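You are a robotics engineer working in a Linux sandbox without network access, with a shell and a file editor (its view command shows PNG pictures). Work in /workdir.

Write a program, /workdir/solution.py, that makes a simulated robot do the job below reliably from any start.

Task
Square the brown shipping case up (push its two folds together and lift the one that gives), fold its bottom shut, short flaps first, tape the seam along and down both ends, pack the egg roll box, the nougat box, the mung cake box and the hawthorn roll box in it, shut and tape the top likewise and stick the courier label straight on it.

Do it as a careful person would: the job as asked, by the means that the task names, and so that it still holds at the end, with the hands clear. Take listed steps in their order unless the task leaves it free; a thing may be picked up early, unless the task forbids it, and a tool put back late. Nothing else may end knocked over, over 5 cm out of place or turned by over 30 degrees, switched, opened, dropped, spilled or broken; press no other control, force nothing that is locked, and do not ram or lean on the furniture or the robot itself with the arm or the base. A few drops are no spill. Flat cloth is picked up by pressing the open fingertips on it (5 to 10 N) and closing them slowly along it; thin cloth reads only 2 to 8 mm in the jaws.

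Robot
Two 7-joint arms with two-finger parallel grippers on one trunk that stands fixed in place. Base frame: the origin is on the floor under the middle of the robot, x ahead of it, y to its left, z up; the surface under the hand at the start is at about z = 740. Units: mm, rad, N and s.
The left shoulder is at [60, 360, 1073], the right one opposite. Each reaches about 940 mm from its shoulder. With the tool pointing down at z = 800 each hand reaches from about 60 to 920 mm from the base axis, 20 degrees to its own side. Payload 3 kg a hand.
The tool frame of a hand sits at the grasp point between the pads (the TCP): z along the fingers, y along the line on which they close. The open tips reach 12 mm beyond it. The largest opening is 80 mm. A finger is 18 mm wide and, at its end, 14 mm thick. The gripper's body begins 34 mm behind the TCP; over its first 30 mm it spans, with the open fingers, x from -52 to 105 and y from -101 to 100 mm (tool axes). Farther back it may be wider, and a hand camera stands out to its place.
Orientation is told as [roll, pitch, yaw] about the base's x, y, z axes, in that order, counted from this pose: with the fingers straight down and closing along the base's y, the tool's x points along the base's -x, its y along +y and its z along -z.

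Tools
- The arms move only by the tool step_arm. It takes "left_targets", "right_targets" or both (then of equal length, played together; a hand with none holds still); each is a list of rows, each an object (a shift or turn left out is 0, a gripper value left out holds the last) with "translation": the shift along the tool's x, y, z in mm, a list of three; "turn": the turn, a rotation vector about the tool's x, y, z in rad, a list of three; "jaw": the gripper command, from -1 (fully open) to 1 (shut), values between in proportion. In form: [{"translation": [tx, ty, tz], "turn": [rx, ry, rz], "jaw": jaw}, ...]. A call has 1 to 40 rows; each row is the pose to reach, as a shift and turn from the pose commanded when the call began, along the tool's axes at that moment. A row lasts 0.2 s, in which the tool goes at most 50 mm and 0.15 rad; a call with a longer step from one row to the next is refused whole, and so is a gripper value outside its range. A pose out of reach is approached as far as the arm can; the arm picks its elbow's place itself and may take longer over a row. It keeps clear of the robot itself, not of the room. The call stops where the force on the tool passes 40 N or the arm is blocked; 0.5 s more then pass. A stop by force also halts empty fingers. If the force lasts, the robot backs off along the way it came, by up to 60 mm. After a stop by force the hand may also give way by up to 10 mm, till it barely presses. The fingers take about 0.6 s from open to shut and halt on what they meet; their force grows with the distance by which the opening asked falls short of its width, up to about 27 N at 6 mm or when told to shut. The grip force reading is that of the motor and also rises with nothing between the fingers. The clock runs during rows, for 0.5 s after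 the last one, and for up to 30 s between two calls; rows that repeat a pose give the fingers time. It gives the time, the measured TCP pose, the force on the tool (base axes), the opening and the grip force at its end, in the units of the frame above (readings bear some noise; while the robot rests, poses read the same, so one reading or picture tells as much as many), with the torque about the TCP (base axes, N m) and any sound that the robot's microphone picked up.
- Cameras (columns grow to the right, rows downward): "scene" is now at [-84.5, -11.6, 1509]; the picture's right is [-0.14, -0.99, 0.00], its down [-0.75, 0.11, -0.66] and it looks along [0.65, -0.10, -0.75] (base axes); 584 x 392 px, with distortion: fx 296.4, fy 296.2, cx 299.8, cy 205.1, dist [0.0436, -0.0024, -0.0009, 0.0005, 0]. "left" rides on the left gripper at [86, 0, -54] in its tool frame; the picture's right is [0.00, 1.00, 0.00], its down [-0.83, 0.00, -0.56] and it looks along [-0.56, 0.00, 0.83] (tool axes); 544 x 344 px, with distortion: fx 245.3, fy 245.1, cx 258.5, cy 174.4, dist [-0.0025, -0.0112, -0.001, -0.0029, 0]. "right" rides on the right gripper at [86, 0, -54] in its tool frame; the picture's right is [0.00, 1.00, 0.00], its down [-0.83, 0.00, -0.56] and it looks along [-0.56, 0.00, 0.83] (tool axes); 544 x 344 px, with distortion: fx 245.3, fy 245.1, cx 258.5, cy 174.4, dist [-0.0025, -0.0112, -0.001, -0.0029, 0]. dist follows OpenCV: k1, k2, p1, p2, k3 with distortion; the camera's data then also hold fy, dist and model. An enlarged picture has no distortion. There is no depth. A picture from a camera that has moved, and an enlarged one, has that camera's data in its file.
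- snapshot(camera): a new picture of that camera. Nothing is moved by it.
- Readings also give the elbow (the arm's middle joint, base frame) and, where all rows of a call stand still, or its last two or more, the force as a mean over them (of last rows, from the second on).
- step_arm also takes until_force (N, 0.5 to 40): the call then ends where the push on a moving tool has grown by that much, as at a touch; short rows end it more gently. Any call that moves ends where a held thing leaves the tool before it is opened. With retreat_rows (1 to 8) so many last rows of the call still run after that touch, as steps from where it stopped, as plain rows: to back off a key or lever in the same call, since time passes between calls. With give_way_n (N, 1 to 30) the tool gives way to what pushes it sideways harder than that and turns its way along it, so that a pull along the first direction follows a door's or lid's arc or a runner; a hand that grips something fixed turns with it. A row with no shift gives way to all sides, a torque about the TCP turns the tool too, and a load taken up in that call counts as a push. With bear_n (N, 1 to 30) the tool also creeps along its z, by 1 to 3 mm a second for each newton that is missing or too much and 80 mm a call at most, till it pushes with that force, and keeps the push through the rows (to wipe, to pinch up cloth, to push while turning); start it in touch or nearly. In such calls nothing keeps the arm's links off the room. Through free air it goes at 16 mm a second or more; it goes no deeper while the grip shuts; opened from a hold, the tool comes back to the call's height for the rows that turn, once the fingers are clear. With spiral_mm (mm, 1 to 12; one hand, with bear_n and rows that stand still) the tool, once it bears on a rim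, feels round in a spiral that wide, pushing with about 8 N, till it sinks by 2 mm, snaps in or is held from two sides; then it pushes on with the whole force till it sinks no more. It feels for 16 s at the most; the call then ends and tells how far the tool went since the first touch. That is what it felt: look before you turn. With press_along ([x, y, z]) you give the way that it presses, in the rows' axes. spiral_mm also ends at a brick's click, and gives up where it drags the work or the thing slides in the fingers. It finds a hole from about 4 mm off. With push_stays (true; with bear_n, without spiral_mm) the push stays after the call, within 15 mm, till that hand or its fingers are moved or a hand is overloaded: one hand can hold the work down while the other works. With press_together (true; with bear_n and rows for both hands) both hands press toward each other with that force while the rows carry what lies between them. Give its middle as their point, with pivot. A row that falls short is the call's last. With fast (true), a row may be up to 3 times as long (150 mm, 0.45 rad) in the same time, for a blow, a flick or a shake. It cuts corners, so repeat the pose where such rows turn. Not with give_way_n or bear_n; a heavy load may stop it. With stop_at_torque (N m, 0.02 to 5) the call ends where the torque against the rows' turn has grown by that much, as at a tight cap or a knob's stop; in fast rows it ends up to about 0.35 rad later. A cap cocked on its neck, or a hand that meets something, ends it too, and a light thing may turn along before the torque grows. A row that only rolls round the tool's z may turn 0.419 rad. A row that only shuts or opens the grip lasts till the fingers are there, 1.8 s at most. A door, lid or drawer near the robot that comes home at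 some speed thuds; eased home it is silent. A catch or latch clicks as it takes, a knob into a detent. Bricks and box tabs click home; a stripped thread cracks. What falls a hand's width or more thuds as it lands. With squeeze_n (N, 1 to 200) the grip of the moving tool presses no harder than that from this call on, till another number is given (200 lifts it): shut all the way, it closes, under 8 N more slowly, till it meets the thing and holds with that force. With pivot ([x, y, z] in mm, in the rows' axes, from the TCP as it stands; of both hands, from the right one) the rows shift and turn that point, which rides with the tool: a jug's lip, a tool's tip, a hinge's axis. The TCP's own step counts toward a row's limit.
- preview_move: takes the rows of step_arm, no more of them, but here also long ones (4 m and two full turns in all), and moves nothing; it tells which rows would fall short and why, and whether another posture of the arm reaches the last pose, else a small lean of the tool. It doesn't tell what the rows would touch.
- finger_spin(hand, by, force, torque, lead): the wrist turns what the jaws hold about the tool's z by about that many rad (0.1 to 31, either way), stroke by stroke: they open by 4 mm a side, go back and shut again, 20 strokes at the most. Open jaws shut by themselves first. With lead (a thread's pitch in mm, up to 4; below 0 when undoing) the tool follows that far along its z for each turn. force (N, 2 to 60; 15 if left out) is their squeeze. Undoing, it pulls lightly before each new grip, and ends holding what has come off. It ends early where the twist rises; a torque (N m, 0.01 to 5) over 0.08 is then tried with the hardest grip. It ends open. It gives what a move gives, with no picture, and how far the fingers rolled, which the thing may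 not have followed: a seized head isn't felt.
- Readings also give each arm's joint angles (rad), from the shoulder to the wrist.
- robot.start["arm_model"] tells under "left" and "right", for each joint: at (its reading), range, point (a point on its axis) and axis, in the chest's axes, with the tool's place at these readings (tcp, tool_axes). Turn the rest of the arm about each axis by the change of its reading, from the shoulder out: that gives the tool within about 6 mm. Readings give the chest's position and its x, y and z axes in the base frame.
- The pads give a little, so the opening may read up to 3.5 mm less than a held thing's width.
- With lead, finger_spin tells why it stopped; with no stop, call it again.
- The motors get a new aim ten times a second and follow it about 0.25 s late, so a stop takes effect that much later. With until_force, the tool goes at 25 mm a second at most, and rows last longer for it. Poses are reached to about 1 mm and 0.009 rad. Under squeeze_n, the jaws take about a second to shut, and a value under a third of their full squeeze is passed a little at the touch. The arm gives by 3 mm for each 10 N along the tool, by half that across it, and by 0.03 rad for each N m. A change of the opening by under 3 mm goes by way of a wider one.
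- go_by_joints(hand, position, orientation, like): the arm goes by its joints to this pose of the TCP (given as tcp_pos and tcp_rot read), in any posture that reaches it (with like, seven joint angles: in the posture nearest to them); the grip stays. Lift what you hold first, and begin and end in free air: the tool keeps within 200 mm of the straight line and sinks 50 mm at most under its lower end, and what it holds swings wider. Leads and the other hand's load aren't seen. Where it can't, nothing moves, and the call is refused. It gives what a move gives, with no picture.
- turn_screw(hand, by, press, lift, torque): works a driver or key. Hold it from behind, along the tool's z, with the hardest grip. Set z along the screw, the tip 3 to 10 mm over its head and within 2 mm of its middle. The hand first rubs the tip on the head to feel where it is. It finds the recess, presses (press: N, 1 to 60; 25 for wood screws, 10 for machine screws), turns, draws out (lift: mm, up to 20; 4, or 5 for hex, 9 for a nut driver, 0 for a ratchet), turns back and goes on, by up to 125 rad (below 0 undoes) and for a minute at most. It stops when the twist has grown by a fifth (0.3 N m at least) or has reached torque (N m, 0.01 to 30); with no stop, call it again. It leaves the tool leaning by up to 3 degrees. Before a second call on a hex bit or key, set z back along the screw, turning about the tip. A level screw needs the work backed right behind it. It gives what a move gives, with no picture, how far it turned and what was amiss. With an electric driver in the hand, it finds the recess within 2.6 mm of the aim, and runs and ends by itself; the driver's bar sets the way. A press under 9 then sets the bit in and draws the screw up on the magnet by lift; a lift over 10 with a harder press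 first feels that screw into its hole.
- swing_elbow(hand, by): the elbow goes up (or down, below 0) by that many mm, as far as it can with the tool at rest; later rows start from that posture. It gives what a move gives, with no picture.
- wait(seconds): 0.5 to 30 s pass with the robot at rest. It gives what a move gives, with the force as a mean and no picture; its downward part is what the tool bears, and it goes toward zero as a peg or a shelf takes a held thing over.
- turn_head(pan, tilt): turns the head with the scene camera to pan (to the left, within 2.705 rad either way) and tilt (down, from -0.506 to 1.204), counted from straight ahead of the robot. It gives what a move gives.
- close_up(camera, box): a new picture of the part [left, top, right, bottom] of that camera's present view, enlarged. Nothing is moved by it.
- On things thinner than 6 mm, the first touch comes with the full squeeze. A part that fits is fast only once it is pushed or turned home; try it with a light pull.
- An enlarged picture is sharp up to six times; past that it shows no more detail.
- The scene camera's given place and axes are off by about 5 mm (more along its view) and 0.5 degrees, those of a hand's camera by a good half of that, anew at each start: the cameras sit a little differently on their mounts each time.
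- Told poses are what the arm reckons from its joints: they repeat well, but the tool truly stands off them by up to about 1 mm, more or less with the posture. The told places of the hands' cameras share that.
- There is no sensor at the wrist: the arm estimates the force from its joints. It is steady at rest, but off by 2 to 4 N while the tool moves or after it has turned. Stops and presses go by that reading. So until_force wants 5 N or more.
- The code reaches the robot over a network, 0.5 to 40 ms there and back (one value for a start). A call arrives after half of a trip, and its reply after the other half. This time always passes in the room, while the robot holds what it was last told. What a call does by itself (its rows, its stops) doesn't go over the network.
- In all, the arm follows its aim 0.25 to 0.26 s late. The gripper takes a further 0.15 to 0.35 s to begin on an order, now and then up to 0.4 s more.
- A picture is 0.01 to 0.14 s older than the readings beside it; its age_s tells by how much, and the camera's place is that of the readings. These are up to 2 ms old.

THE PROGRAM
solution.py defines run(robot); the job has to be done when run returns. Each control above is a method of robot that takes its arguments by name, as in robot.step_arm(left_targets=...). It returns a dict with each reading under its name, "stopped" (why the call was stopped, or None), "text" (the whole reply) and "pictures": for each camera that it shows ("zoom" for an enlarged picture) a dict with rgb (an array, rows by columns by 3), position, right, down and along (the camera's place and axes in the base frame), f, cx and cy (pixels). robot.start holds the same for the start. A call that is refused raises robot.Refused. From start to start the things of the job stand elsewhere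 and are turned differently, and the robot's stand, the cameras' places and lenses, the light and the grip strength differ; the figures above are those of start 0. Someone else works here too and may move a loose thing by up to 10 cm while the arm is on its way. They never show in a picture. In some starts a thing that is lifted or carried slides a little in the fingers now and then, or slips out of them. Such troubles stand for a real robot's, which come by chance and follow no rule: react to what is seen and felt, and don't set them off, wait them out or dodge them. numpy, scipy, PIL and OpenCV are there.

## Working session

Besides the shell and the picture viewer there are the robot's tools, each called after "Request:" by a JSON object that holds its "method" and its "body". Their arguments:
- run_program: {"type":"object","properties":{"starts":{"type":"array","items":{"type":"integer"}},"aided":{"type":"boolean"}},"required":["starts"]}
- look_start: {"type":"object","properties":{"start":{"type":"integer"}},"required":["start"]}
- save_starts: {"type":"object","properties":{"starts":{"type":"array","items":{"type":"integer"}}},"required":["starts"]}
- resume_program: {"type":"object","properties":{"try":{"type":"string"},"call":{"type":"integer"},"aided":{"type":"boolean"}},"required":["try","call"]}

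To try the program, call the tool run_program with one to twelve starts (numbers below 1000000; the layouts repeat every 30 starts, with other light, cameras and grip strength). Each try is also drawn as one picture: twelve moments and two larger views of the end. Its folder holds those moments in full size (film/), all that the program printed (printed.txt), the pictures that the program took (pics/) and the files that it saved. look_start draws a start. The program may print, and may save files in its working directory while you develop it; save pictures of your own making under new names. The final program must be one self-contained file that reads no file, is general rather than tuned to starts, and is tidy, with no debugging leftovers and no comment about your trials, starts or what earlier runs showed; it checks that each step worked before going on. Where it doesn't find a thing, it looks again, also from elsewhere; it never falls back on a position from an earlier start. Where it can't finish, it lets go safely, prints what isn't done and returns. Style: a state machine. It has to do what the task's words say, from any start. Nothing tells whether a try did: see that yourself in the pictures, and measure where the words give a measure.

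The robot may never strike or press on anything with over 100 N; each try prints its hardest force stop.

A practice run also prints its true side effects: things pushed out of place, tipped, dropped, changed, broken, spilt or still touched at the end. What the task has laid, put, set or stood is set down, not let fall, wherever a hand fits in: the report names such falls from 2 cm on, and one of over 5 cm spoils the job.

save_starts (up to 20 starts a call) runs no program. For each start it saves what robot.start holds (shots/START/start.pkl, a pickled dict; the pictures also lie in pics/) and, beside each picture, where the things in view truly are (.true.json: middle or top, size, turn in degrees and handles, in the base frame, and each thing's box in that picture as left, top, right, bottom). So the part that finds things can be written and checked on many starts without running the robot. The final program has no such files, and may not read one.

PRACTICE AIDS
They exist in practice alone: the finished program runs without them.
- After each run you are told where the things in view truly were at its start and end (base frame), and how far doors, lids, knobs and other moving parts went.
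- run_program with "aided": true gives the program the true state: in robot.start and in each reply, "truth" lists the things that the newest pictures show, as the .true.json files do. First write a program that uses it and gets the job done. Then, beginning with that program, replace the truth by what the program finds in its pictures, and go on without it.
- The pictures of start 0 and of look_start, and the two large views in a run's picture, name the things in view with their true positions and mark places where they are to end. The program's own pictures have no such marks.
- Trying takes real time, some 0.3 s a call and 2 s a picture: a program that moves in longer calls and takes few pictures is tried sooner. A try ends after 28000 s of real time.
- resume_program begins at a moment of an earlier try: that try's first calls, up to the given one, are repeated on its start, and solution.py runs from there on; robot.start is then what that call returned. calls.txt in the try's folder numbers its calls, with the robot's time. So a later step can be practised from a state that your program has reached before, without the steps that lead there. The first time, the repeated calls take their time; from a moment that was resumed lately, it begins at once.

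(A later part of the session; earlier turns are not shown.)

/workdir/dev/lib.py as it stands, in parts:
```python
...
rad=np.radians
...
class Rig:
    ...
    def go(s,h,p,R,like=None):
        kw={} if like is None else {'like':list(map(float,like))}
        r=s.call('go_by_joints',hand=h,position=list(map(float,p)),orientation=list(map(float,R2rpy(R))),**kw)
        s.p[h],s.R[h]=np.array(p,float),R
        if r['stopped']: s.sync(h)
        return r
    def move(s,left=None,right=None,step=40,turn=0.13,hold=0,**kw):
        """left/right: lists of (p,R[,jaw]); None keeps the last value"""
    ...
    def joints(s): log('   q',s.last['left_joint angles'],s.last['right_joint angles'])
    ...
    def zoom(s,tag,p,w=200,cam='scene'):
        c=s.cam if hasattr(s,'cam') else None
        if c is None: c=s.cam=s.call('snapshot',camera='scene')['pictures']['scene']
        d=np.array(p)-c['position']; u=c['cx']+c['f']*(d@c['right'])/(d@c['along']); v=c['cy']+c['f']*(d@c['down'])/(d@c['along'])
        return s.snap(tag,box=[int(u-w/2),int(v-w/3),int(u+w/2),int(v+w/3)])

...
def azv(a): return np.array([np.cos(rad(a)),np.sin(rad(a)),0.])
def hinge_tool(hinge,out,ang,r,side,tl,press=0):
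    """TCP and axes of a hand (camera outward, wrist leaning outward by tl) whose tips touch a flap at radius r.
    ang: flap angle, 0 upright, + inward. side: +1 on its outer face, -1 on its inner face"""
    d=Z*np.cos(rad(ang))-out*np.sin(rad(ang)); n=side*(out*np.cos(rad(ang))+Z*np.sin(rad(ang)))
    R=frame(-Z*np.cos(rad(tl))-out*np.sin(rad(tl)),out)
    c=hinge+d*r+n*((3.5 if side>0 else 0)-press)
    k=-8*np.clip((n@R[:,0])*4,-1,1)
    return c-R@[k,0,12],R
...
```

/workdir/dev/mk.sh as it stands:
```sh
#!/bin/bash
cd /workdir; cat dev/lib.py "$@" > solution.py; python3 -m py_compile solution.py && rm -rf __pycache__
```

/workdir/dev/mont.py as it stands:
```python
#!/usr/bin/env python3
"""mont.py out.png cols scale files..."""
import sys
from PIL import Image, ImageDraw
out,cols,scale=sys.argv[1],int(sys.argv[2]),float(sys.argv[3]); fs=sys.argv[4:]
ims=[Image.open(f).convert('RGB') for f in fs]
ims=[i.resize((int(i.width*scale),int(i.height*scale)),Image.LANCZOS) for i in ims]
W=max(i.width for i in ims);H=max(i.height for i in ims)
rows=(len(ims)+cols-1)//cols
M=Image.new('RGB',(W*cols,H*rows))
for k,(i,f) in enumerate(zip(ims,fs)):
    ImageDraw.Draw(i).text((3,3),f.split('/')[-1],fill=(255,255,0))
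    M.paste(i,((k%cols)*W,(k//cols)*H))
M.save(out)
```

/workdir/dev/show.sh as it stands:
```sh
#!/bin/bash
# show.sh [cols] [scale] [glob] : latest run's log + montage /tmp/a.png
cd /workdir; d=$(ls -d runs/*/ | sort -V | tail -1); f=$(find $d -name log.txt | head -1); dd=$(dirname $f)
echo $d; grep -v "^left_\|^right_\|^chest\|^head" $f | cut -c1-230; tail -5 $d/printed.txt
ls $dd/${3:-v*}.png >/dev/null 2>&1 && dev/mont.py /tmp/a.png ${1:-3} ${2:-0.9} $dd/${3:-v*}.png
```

```bash
cd /workdir; dev/show.sh 3 0.9
```

```text
runs/024_start0/
#3 rel L [580.2 -23.8 886. ] F[ 2.1 -0.9 -0.3] g30.0 R [ 402.6 -330.1  886. ] F[ 3.4  4.7 -3.7] g30.4
     case [395.0, -126.0, 866.0] -120.0 90 bBf=0 btf=0 bw=90 fBf=0 lBf=0 ltf=0 lw=90 rBf=-0 rtf=-0 rw=90
   q [0.817, 0.098, 0.178, 2.026, -0.147, 0.843, 0.552] [1.705, -0.436, -1.292, 2.189, -0.26, 1.213, -2.047]
#6 ready L [ 402.8 -140.1 1060.9] F[-0.2  0.7  0.7] g40.0 R [ 512.3 -190.2 1059.7] F[ 0.  -6.8  3. ] g40.5
     case [395.0, -126.0, 866.0] -120.0 90 bBf=0 btf=0 bw=90 fBf=0 ftf=0 lBf=0 ltf=0 lw=90 rBf=-0 rw=90
#8 out90 L [ 348.5 -108.6  934. ] F[ 4.3 -1.9  6.5] g40.0 R [ 566.8 -220.7  930.2] F[-4.2 -4.5  7.9] g40.5
     case [394.0, -125.0, 866.0] -120.0 90 bBf=-93 btf=1 bw=91 fBf=-89 ftf=-0 lBf=0 ltf=0 lw=89 rBf=-0 rw=89
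#10 back L [ 386.3 -130.   982.9] F[0.5 1.  0.5] g40.0 R [ 529.3 -199.9  980. ] F[-1.5 -6.3  1.3] g40.5
     case [393.0, -125.0, 866.0] -120.0 90 bBf=-47 btf=1 bw=91 fBf=-45 ftf=-0 lBf=0 ltf=0 lw=89 rBf=-0 rw=89
#12 out120 L [ 341.4 -104.7  904.7] F[0.9 0.5 7.4] g40.0 R [ 574.4 -225.5  901.7] F[-1.2 -5.5  8.7] g40.3
     case [391.0, -124.0, 866.0] -120.0 90 bBf=-122 btf=0 bw=91 fBf=-121 ftf=2 lBf=0 lw=89 rBf=-0 rtf=-0 rw=89
#14 back L [ 378.9 -125.8  980.1] F[0.6 0.4 0.8] g40.0 R [ 537.2 -204.4  978.3] F[-1.7 -7.1  2.3] g40.5
     case [392.0, -124.0, 866.0] -120.0 90 bBf=-64 btf=0 bw=92 fBf=-64 ftf=0 lBf=0 ltf=0 lw=88 rBf=-0 rw=88
   q [0.805, 0.136, 0.201, 2.206, -0.209, 0.625, 0.634] [2.019, -0.379, -1.7, 2.222, -0.251, 1.026, -2.136]
```

View /tmp/a.png

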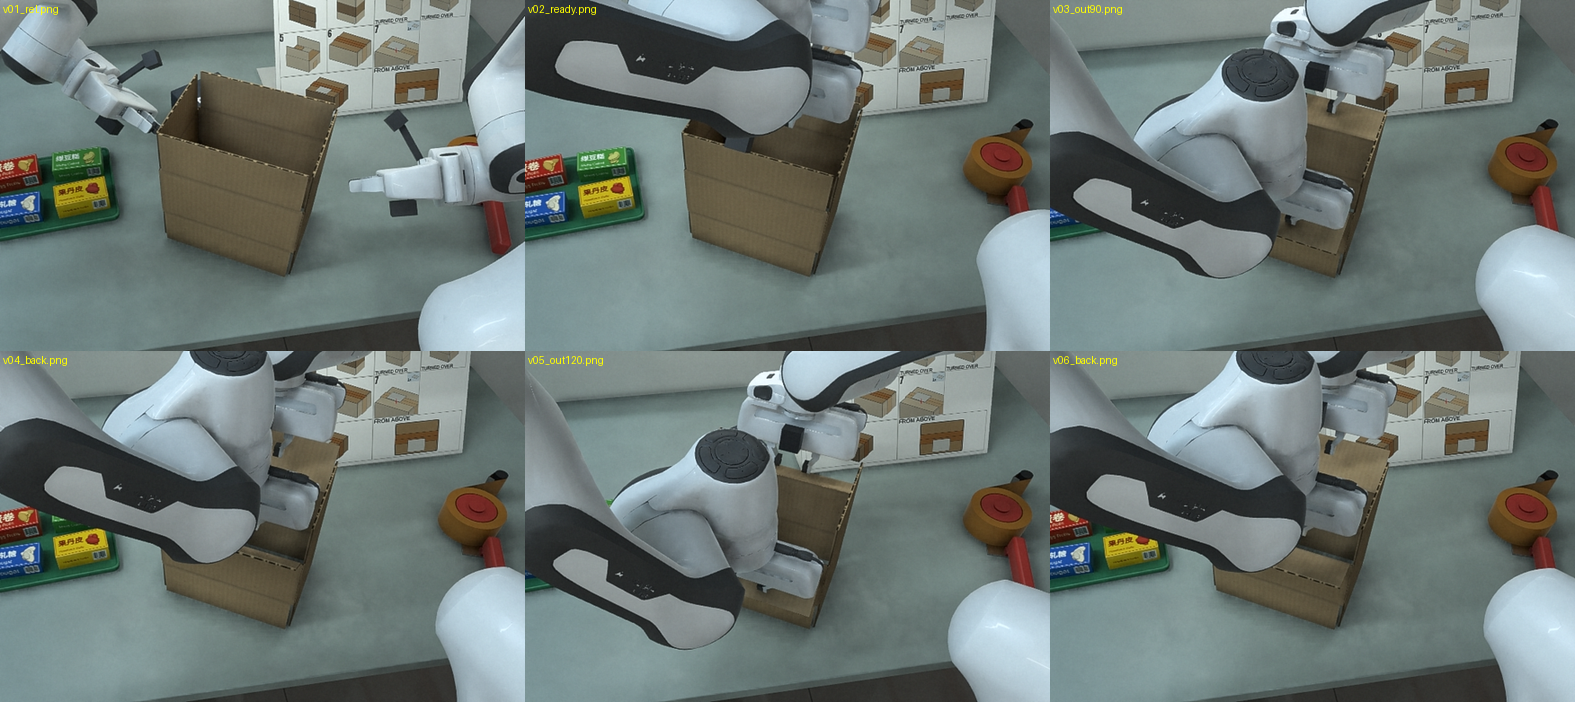

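```bash
cd /workdir
tail -2 runs/024_start0/calls.txt
python3 - <<'E'
s=open('dev/lib.py').read()
s=s.replace("n*((3.5 if side>0 else 0)-press)","n*(1.75-press)")
open('dev/lib.py','w').write(s)
E
cat > dev/e6.py <<'E'
def run(robot):
    g=Rig(robot); V=[470,-200,850]
    a=azv(-120); b=np.cross(Z,a); H=np.array([458,-164,917.])
    def pair(u,half,z,L,go=g.move,**kw):
        W={h:[hinge_tool(H+s*u*half+z*Z,s*u,*w[:5])+tuple(w[5:]) for w in L] for h,s in(('left',-1),('right',1))}
        return go(**W,**kw)
    g.move(left=(g.p['left']+70*Z,None),right=(g.p['right']+70*Z,None))
    pair(a,112,-4,[(0,140,1,10,-15,40),(0,45,1,10,-15)],g.travel); g.zoom('ready',V,300); g.joints()
    pair(a,112,-4,[(t,45,1,10,0) for t in range(0,136,15)],step=15,hold=2); g.zoom('in135',V,300)
    pair(a,112,-4,[(t,45,1,10,0) for t in range(120,44,-15)],step=15,hold=2); g.zoom('back',V,300)
    pair(a,112,-4,[(t,45,1,np.interp(t,[120,160],[10,4]),0) for t in range(60,161,10)],step=8,hold=2); g.zoom('in160',V,300)
    pair(a,112,-4,[(t,45,1,np.interp(t,[120,160],[10,4]),0) for t in range(150,49,-10)],step=15,hold=2); g.zoom('back',V,300)
    g.move(left=(g.p['left']+90*Z,None),right=(g.p['right']+90*Z,None))
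    pair(b,77,0,[(-35,170,1,25,0,40),(-64,125,1,25,-5),(-64,55,1,60,-15)],g.travel); g.zoom('long',V,300); g.joints()
E
dev/mk.sh dev/e6.py
```

```text
51 105.3 s step_arm
52 105.3 s close_up
```

```bash
cd /workdir; cat >> dev/lib.py <<'E'
def fold_tool(hinge,out,ang,r,tl,press=0):
    """like hinge_tool on the outer face; while the flap leans out further than the finger, the finger's side pushes its edge"""
    if ang>=-tl: return hinge_tool(hinge,out,ang,r,1,tl,press)
    p,R=hinge_tool(hinge,out,-tl,r,1,tl,press); D=lambda t:Z*np.cos(rad(t))-out*np.sin(rad(t))
    return p+75*(D(ang)-D(-tl)),R
E
cat > dev/e6.py <<'E'
def run(robot):
    g=Rig(robot); V=[470,-200,850]
    a=azv(-120); b=np.cross(Z,a); H=np.array([458,-164,917.])
    def pair(u,half,z,L,go=g.move,**kw):
        W={h:[fold_tool(H+s*u*half+z*Z,s*u,*w[:4])+tuple(w[4:]) for w in L] for h,s in(('left',-1),('right',1))}
        return go(**W,**kw)
    g.move(left=(g.p['left']+70*Z,None),right=(g.p['right']+70*Z,None))
    pair(a,112,-4,[(0,140,10,-15,40),(0,45,10,-15)],g.travel); g.zoom('ready',V,300); g.joints()
    pair(a,112,-4,[(t,45,10,0) for t in range(0,106,15)],step=15,hold=2); g.zoom('in105',V,300)
    pair(a,112,-4,[(t,45,10,0) for t in range(90,29,-15)],step=15,hold=2); g.zoom('back',V,300)
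    g.move(left=(g.p['left']+110*Z,None),right=(g.p['right']+110*Z,None))
    pair(b,77,0,[(-30,170,30,-20,40),(-64,110,30,-25),(-64,50,30,-15)],g.travel); g.zoom('long',V,300); g.joints()
    for L in(range(-64,1,8),(8,16),(24,32),(40,50),(60,70),(80,88)):
        pair(b,77,0,[(t,50,30,0) for t in L],step=8,hold=2); g.zoom(f'L{L[-1]}',V,300)
    pair(b,77,0,[(t,50,30,0) for t in range(80,9,-10)],step=15,hold=2); g.zoom('back',V,300)
E
dev/mk.sh dev/e6.py
```

```text
(no output)
```

Request:
{"method": "resume_program", "body": {"try": "024_start0", "call": 52, "aided": true}}

```text
start 0: the program ran to its end; ended at 134 s after 25 calls; force stops 5, the hardest at 56 N; side effects: order back bottom is still touched; order front bottom is still touched; picture: runs/025_start0/film.png
truly, at the start (base frame, mm): brown shipping case middle [445.0, -214.0, 742.0], turned -74.0 degrees; egg roll box middle [613.0, 237.0, 767.0], turned -82.0 degrees; brown shipping case inside top [402.0, -226.0, 818.0], turned -74.0 degrees; nougat box middle [530.0, 229.0, 763.0], turned -87.0 degrees; mung cake box middle [624.0, 119.0, 765.0], turned -88.0 degrees; hawthorn roll box middle [541.0, 111.0, 766.0], turned -83.0 degrees; courier label middle [695.0, -169.0, 815.0], turned -65.0 degrees; brown shipping case back wall middle [485.0, -358.0, 751.0], turned to 178.0 degrees (shut 90.0, open 0.0); brown shipping case back top flap middle [571.0, -334.0, 751.0], turned to 0.0 degrees (shut 90.0, open 0.0); brown shipping case back bottom flap middle [399.0, -382.0, 751.0], turned to 0.0 degrees (shut 90.0, open 0.0); green order tray middle [577.0, 174.0, 746.0], turned -175.0 degrees; brown shipping case front top flap middle [530.0, -190.0, 742.0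], turned to 0.0 degrees (shut 90.0, open 0.0); brown shipping case left wall middle [435.0, -180.0, 748.0], turned to 2.0 degrees (shut 90.0, open 0.0); brown shipping case front bottom flap middle [359.0, -237.0, 742.0], turned to 0.0 degrees (shut 90.0, open 0.0); brown shipping case left top flap middle [517.0, -157.0, 748.0], turned to 0.0 degrees (shut 90.0, open 0.0); brown shipping case left bottom flap middle [354.0, -202.0, 748.0], turned to 0.0 degrees (shut 90.0, open 0.0)
truly, at the end (base frame, mm): brown shipping case middle [396.0, -134.0, 866.0], turned -121.0 degrees; egg roll box middle [613.0, 237.0, 767.0], turned -82.0 degrees; nougat box middle [530.0, 229.0, 763.0], turned -87.0 degrees; mung cake box middle [624.0, 119.0, 765.0], turned -88.0 degrees; hawthorn roll box middle [541.0, 111.0, 766.0], turned -83.0 degrees; brown shipping case front bottom flap middle [398.0, -135.0, 955.0], turned to 4.3 degrees (shut 90.0, open 0.0); brown shipping case back bottom flap middle [525.0, -213.0, 956.0], turned to 4.3 degrees (shut 90.0, open 0.0); brown shipping case back wall middle [527.0, -214.0, 867.0], turned to 90.1 degrees (shut 90.0, open 0.0); brown shipping case right bottom flap middle [419.0, -243.0, 936.0], turned to 53.9 degrees (shut 90.0, open 0.0); brown shipping case left bottom flap middle [504.0, -105.0, 936.0], turned to 53.1 degrees (shut 90.0, open 0.0); brown shipping case right wall middle [404.0, -270.0, 867.0], turned to 89.9 degrees (shut 90.0, open 0.0); brown shipping case left wall middle [520.0, -79.0, 867.0], turned to 89.9 degrees (shut 90.0, open 0.0); brown shipping case front top flap middle [397.0, -135.0, 778.0], turned to 1.3 degrees (shut 90.0, open 0.0); brown shipping case back top flap middle [528.0,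 -215.0, 778.0], turned to -1.3 degrees (shut 90.0, open 0.0); brown shipping case right top flap middle [404.0, -270.0, 782.0], turned to -0.0 degrees (shut 90.0, open 0.0); brown shipping case left top flap middle [520.0, -79.0, 782.0], turned to -0.0 degrees (shut 90.0, open 0.0)
truly, parts that move: brown shipping case back wall turns from 90 (shut) to 0 (open) degrees: 178 at the start, 90.1 to 178 on the way, 90.1 at the end; brown shipping case back top flap turns from 90 (shut) to 0 (open) degrees: 0 at the start, -1.3 to 1.7 on the way, -1.3 at the end; brown shipping case back bottom flap turns from 90 (shut) to 0 (open) degrees: 0 at the start, -121.6 to 4.4 on the way, 4.3 at the end; brown shipping case front top flap turns from 90 (shut) to 0 (open) degrees: 0 at the start, -0.4 to 1.7 on the way, 1.3 at the end; brown shipping case left wall turns from 90 (shut) to 0 (open) degrees: 2 at the start, 2 to 89.9 on the way, 89.9 at the end; brown shipping case front bottom flap turns from 90 (shut) to 0 (open) degrees: 0 at the start, -121.3 to 4.4 on the way, 4.3 at the end; brown shipping case left top flap turns from 90 (shut) to 0 (open) degrees: 0 at the start, 0 to 0 on the way, -0 at the end; brown shipping case left bottom flap turns from 90 (shut) to 0 (open) degrees: 0 at the start, 0 to 103 on the way, 53.1 at the end
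```

```bash
cd /workdir; dev/show.sh 4 0.7
```

```text
runs/025_start0/
#4 ready L [527.4 -43.4 968. ] F[ 3.7  1.3 -1.4] g40.0 R [ 388.3 -283.4  968.6] F[-1.2 -4.3  0.3] g40.5
     case [392.0, -124.0, 866.0] -120.0 90 bBf=-64 bw=92 fBf=-64 lBf=0 ltf=0 lw=88 rBf=-0 rtf=-0 rw=88
   q [0.588, 0.309, 0.094, 1.944, 0.182, 0.874, -1.534] [0.756, -0.679, -0.689, 2.927, -0.438, 0.703, -0.555]
#6 in105 L [ 489.1 -110.2  918.6] F[4.4 3.4 2.6] g40.0 R [ 426.9 -217.3  917.3] F[-1.2 -5.2  4. ] g40.5
     case [393.0, -124.0, 866.0] -120.0 90 bBf=-64 bw=90 fBf=-63 ftf=0 lBf=103 ltf=0 lw=90 rBf=105 rtf=-0 rw=90
#8 back L [508.2 -76.4 963. ] F[ 3.6  1.  -2.6] g40.0 R [ 406.8 -250.8  963.5] F[ 0.4 -4.  -0.4] g40.5
     case [392.0, -125.0, 866.0] -119.0 90 bBf=-64 btf=0 bw=90 fBf=-63 lBf=53 ltf=0 lw=90 rBf=54 rtf=-0 rw=90
#11 long L [320.  -84.5 926.2] F[-1.  -0.5  1.1] g40.0 R [ 595.3 -243.3  926.1] F[-1.5 -7.6  2.7] g40.5
     case [392.0, -125.0, 866.0] -119.0 90 bBf=-64 btf=0 bw=90 fBf=-63 ftf=0 lBf=53 lw=90 rBf=54 rw=90
   q [0.037, 0.122, 0.951, 2.484, -1.279, 0.332, 1.618] [2.299, -0.792, -2.014, 1.852, -0.34, 1.328, -2.176]
#13 L0 L [ 377.4 -118.6  973.4] F[-4.9  2.9 -0.1] g40.0 R [ 538.1 -210.8  973.3] F[ 3.3 -8.8  1.9] g40.3
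     case [392.0, -121.0, 889.0] -120.0 93 bBf=3 btf=0 bw=91 fBf=-3 ftf=0 lBf=53 lw=89 rBf=54 rtf=-0 rw=89
#15 L16 L [ 379.4 -122.6  969.6] F[-29.5  16.2  -1.2] g40.3 R [ 535.8 -210.8  974.8] F[ 28.9 -23.6   2.3] g40.7
     case [392.0, -124.0, 884.0] -121.0 91 bBf=4 btf=0 bw=90 fBf=4 ftf=0 lBf=53 lw=90 rBf=54 rtf=-0 rw=90
  STOP 16 step_arm stopped in row 2 (right hand): the force on the tool passed its limit at 46 N (the reading
#17 L32 L [ 380.  -123.   967.9] F[-4.2  2.2 -0.8] g40.0 R [ 536.7 -212.   974.8] F[ 2.5 -8.6  1.8] g40.3
     case [393.0, -128.0, 882.0] -121.0 90 bBf=4 btf=0 bw=90 fBf=4 ftf=0 lBf=53 lw=90 rBf=54 rtf=-0 rw=90
  STOP 18 step_arm stopped in row 4 (right hand): the force on the tool passed its limit at 54 N (the reading
#19 L50 L [ 379.6 -127.2  964.8] F[-1.9  2.   0.4] g40.0 R [ 536.1 -214.4  972.9] F[ 1.7 -9.1  3. ] g40.5
     case [393.0, -128.0, 871.0] -121.0 91 bBf=4 btf=0 bw=90 fBf=4 ftf=0 lBf=53 lw=90 rBf=54 rtf=-0 rw=90
  STOP 20 step_arm stopped in row 4 (right hand): the force on the tool passed its limit at 52 N (the reading
#21 L70 L [ 380.6 -128.3  960.6] F[-2.8  2.5  0. ] g40.0 R [ 536.4 -215.8  972. ] F[ 3.4 -8.1  2. ] g40.5
     case [394.0, -131.0, 867.0] -121.0 90 bBf=4 btf=1 bw=90 fBf=4 ftf=0 lBf=53 lw=90 rBf=54 rtf=-0 rw=90
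  STOP 22 step_arm stopped in row 4 (left hand): the force on the tool passed its limit at 56 N (the readings
#23 L88 L [ 381.4 -130.4  960. ] F[-3.6  3.7  1.2] g40.0 R [ 537.2 -217.9  971.9] F[ 4.3 -8.5  1.8] g40.5
     case [396.0, -133.0, 866.0] -121.0 90 bBf=4 btf=1 bw=90 fBf=4 ftf=-0 lBf=53 lw=90 rBf=54 rtf=-0 rw=90
  STOP 24 step_arm stopped in row 3 (left hand): the force on the tool passed its limit at 54 N (the readings
#25 back L [ 383.1 -132.6  958.9] F[-4.1  3.5  2.7] g39.9 R [ 538.8 -220.2  971.2] F[ 4.6 -8.4  4. ] g40.0
     case [397.0, -134.0, 866.0] -121.0 90 bBf=4 btf=-1 bw=90 fBf=4 ftf=1 lBf=53 lw=90 rBf=54 rtf=-0 rw=90
```

View /tmp/a.png

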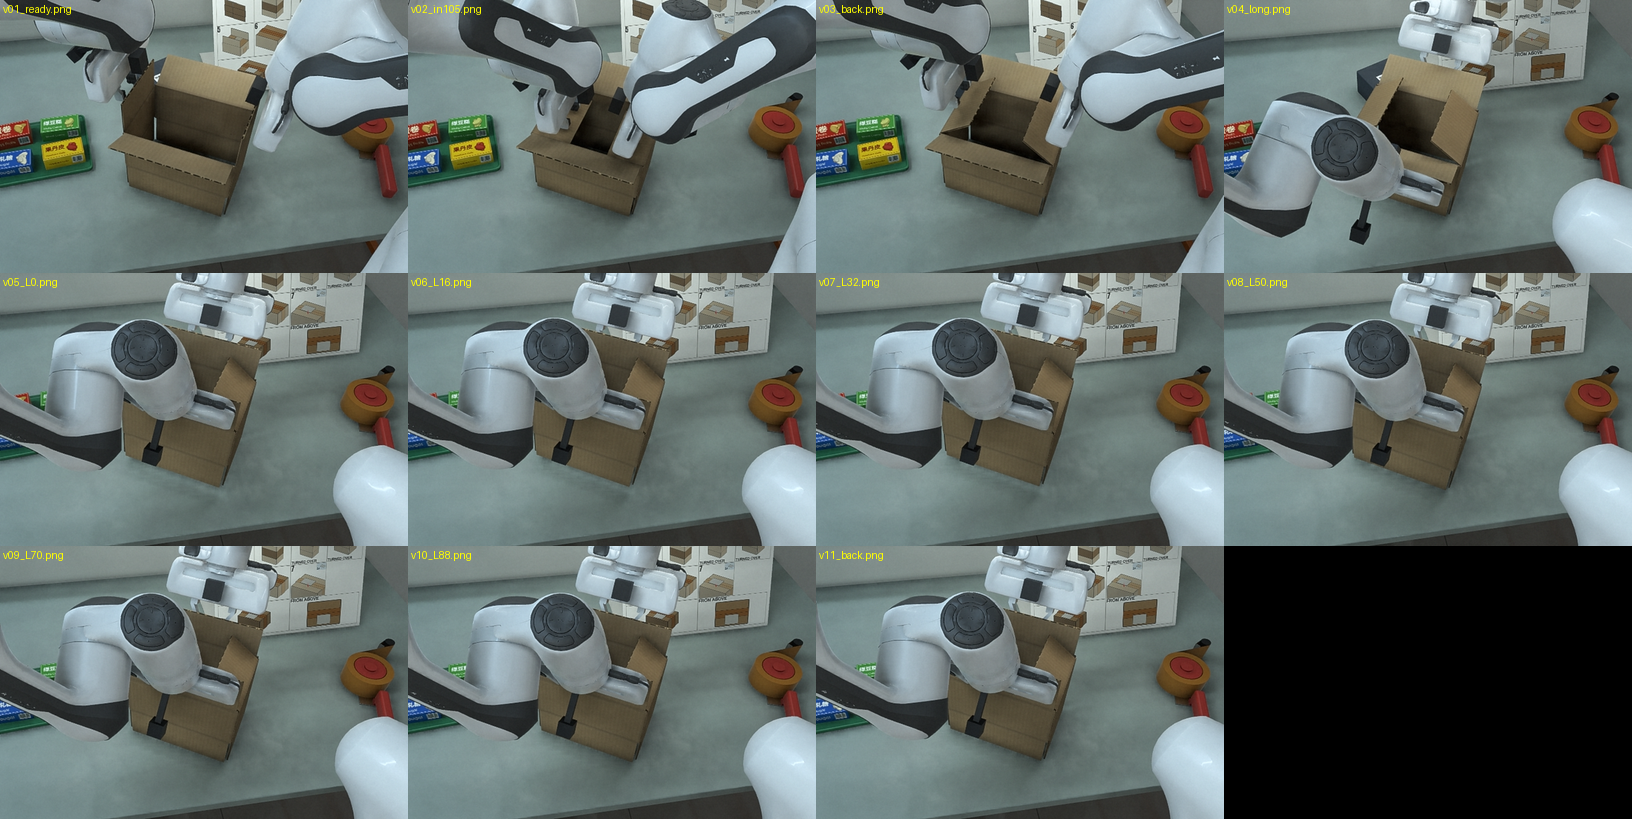

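```bash
cd /workdir; ls; ls dev; cat dev/lib.py
```

```text
dev
pics
runs
shots
solution.py
start0
e1.py
e2.py
e2b.py
e3.py
e4.py
e5.py
e6.py
k1.py
kin.py
lay.py
lib.py
lib0.py
mk.sh
mont.py
roll_v1.py
roll_v2.py
show.sh
square_v1.py
import numpy as np
from scipy.spatial.transform import Rotation as Rot
np.set_printoptions(precision=1,suppress=True,linewidth=200)
R0=np.diag([-1.,1.,-1.])
Z=np.array([0,0,1.])
rad=np.radians
def rpy2R(r): return Rot.from_euler('xyz',r).as_matrix()@R0
def R2rpy(R): return Rot.from_matrix(R@R0.T).as_euler('xyz')
def unit(v): v=np.asarray(v,float); return v/np.linalg.norm(v)
def rot(axis,deg): return Rot.from_rotvec(unit(axis)*rad(deg)).as_matrix()
def frame(z,x):
    """tool axes with fingers along z and the camera side towards x"""
    z=unit(z); x=np.asarray(x,float); x=unit(x-z*(x@z)); return np.c_[x,np.cross(z,x),z]
def look_pose(cam,target,up):
    a=unit(np.array(target)-np.array(cam,float)); r=unit(np.cross(a,up)); d=np.cross(a,r)
    C=np.c_[r,d,a]; Ct=np.c_[[0,1,0],[-.827,0,-.562],[-.562,0,.827]]
    R=C@Ct.T; R=Rot.from_matrix(R).as_matrix()
    return np.array(cam)-R@np.array([86,0,-54.]),R
_log=open('log.txt','w')
def log(*a): print(*a,file=_log,flush=True)
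class Rig:
    def __init__(s,robot):
        s.r=robot; s.last=robot.start; s.p={}; s.R={}; s.n=0
        if 'left_tcp_pos' not in s.last: s.last=robot.wait(seconds=0.5); s.n+=1
        for h in('left','right'): s.sync(h)
    def sync(s,h): s.p[h],s.R[h]=s.pose(h)
    def pose(s,h): return np.array(s.last[h+'_tcp_pos'],float),rpy2R(s.last[h+'_tcp_rot'])
    def force(s,h): return np.array(s.last.get(h+'_mean force') or s.last[h+'_force'])
    def gap(s,h): return s.last[h+'_finger_gap']
    def call(s,name,**kw):
        r=getattr(s.r,name)(**kw); s.n+=1
        if 'left_tcp_pos' in r: s.last=r
        if r.get('stopped'): log('  STOP',s.n,name,r['stopped'][:90])
        for k in r:
            if 'sound' in k or 'heard' in k: log('  SOUND',s.n,k,r[k])
        return r
    def go(s,h,p,R,like=None):
        kw={} if like is None else {'like':list(map(float,like))}
        r=s.call('go_by_joints',hand=h,position=list(map(float,p)),orientation=list(map(float,R2rpy(R))),**kw)
        s.p[h],s.R[h]=np.array(p,float),R
        if r['stopped']: s.sync(h)
        return r
    def move(s,left=None,right=None,step=40,turn=0.13,hold=0,**kw):
        """left/right: lists of (p,R[,jaw]); None keeps the last value"""
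        paths={h:w for h,w in(('left',left),('right',right)) if w is not None}
        paths={h:(w if isinstance(w,list) else [w]) for h,w in paths.items()}
        N=max(map(len,paths.values())); cur={h:(s.p[h],s.R[h]) for h in paths}; rows={h:[] for h in paths}
        for i in range(N):
            seg={}; n=1
            for h,w in paths.items():
                t=w[min(i,len(w)-1)]; p=cur[h][0] if t[0] is None else np.array(t[0],float); R=cur[h][1] if t[1] is None else t[1]
                rv=Rot.from_matrix(cur[h][1].T@R).as_rotvec(); seg[h]=(p,R,rv,t[2] if len(t)>2 else None)
                n=max(n,int(np.ceil(np.linalg.norm(p-cur[h][0])/step)),int(np.ceil(np.linalg.norm(rv)/turn)))
            for h,(p,R,rv,j) in seg.items():
                p0,Q=cur[h]
                for k in range(1,n+1): rows[h].append((p0+(p-p0)*k/n,Q@Rot.from_rotvec(rv*k/n).as_matrix(),j))
                cur[h]=(p,R)
        for h in rows: rows[h]+=[rows[h][-1]]*hold
        while True:
            n=min(40,len(next(iter(rows.values()))))
            for h in rows:
                for k in range(n):
                    if Rot.from_matrix(s.R[h].T@rows[h][k][1]).magnitude()>2.8: n=k; break
            args={}
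            for h in rows:
                L=[]
                for p,R,j in rows[h][:n]:
                    d={'translation':(s.R[h].T@(p-s.p[h])).tolist(),'turn':Rot.from_matrix(s.R[h].T@R).as_rotvec().tolist()}
                    if j is not None: d['jaw']=float(1-j/40)
                    L.append(d)
                args[h+'_targets']=L
            r=s.call('step_arm',**args,**kw)
            for h in rows:
                s.p[h],s.R[h]=rows[h][n-1][:2]; rows[h]=rows[h][n:]
                e=np.linalg.norm(s.pose(h)[0]-s.p[h]); a=Rot.from_matrix(s.pose(h)[1].T@s.R[h]).magnitude()
                if r['stopped'] or 'bear_n' in kw: s.sync(h)
                elif e>18 or a>.15 or 'out of reach' in r['text']: log('  OFF',h,round(e,1),round(a,3),'|'.join(l for l in r['text'].split('\n') if not l.startswith(('left_','right_','chest','head','time_s','stops so')))); s.sync(h)
            if r['stopped'] or not rows[h] or 'out of reach' in r['text']: return r
    def state(s,tag=''):
        log(f'#{s.n} {tag}',*[f"{h[0].upper()} {s.pose(h)[0]} F{s.force(h)} g{s.gap(h)}" for h in('left','right')])
    def joints(s): log('   q',s.last['left_joint angles'],s.last['right_joint angles'])
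    def truth(s,r):
        return {t['name'].replace('brown shipping ',''):t for t in r.get('truth',[])}
    def snap(s,tag='',cam='scene',box=None):
        r=s.call('snapshot',camera=cam) if box is None else s.call('close_up',camera=cam,box=box)
        T=s.truth(r); s.state(tag)
        from PIL import Image
        s.k=getattr(s,'k',0)+1
        Image.fromarray(next(iter(r['pictures'].values()))['rgb']).save(f'v{s.k:02d}_{tag.replace(" ","_")}.png')
        sh=lambda n:''.join(w[0] if w not in('back','bottom') else {'back':'b','bottom':'B'}[w] for w in n.split()[1:])
        c=T.get('case',{})
        log('     case',c.get('centre'),c.get('yaw'),c.get('tilt'),' '.join(f"{sh(n)}={t['now']:.0f}" for n,t in sorted(T.items()) if 'now' in t))
        return T
    def zoom(s,tag,p,w=200,cam='scene'):
        c=s.cam if hasattr(s,'cam') else None
        if c is None: c=s.cam=s.call('snapshot',camera='scene')['pictures']['scene']
        d=np.array(p)-c['position']; u=c['cx']+c['f']*(d@c['right'])/(d@c['along']); v=c['cy']+c['f']*(d@c['down'])/(d@c['along'])
        return s.snap(tag,box=[int(u-w/2),int(v-w/3),int(u+w/2),int(v+w/3)])

def cframe(T):
    c=T['case']; yaw=rad(c['yaw']); e=np.array([np.cos(yaw),np.sin(yaw),0]); f=np.cross(Z,e)
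    return np.array([*c['centre'][:2],740.]),e,f
def tilt(d,t,cam=1): return frame(-Z*np.cos(rad(t))+d*np.sin(rad(t)),cam*(d*np.cos(rad(t))+Z*np.sin(rad(t))))
def arc(e,t): return e*np.cos(rad(t))+Z*np.sin(rad(t))
def flap(T,n):
    """hinge middle, unit vector hinge->edge, hinge axis of a flap"""
    t=T['case '+n+' flap']; c=np.array(t['centre']); a=unit(t['axis']); p=np.array(t['pivot']); p=p+a*((c-p)@a)
    return p,unit(c-p),a
def clampR(n,up,t): return frame(n*np.cos(rad(t))-up*np.sin(rad(t)),up)

def azv(a): return np.array([np.cos(rad(a)),np.sin(rad(a)),0.])
def hinge_tool(hinge,out,ang,r,side,tl,press=0):
    """TCP and axes of a hand (camera outward, wrist leaning outward by tl) whose tips touch a flap at radius r.
    ang: flap angle, 0 upright, + inward. side: +1 on its outer face, -1 on its inner face"""
    d=Z*np.cos(rad(ang))-out*np.sin(rad(ang)); n=side*(out*np.cos(rad(ang))+Z*np.sin(rad(ang)))
    R=frame(-Z*np.cos(rad(tl))-out*np.sin(rad(tl)),out)
    c=hinge+d*r+n*(1.75-press)
    k=-8*np.clip((n@R[:,0])*4,-1,1)
    return c-R@[k,0,12],R
YAW0={'right':-110,'left':-270}
def split(h,R,near=None):
    y0=YAW0[h] if near is None else near-180
    z=R[:,2]; ax=np.cross(-Z,z); s=np.linalg.norm(ax); tv=ax/max(s,1e-9)*np.arctan2(s,-z[2])
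    x=(Rot.from_rotvec(-tv).as_matrix()@R)[:,0]
    return np.r_[tv,(np.degrees(np.arctan2(-x[1],-x[0]))-y0)%360+y0]
def join(w): return Rot.from_rotvec(w[:3]).as_matrix()@rot(Z,w[3])@R0
def travel(s,near=None,**W):
    """each hand goes through its (p,R[,gap]) waypoints, turning the way round that its wrist allows"""
    out={}
    N=max(len(w) for w in W.values())
    for h,w in W.items():
        sg=1 if h=='left' else -1
        p=s.p[h]; c=split(h,s.R[h],np.degrees(np.arctan2(p[1]-sg*360,p[0]-60)+sg*s.last[h+'_joint angles'][6])); out[h]=[]
        for t in w+[(None,None)]*(N-len(w)):
            q=p if t[0] is None else np.array(t[0],float); d=c if t[1] is None else split(h,t[1],(near or {}).get(h))
            out[h].append((p,c,q,d,t[2:])); p,c=q,d
    rows={h:[] for h in W}
    for i in range(N):
        n=1+int(max(max(np.linalg.norm(o[i][2]-o[i][0])/42,(np.linalg.norm(o[i][3][:3]-o[i][1][:3])+abs(rad(o[i][3][3]-o[i][1][3])))/.135) for o in out.values()))
        for h in W:
            p,c,q,d,j=out[h][i]; rows[h]+=[(p+(q-p)*k/n,join(c+(d-c)*k/n))+j for k in range(1,n+1)]
    return s.move(**rows,step=49,turn=.148)
Rig.travel=travel
def fold_tool(hinge,out,ang,r,tl,press=0):
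    """like hinge_tool on the outer face; while the flap leans out further than the finger, the finger's side pushes its edge"""
    if ang>=-tl: return hinge_tool(hinge,out,ang,r,1,tl,press)
    p,R=hinge_tool(hinge,out,-tl,r,1,tl,press); D=lambda t:Z*np.cos(rad(t))-out*np.sin(rad(t))
    return p+75*(D(ang)-D(-tl)),R
```

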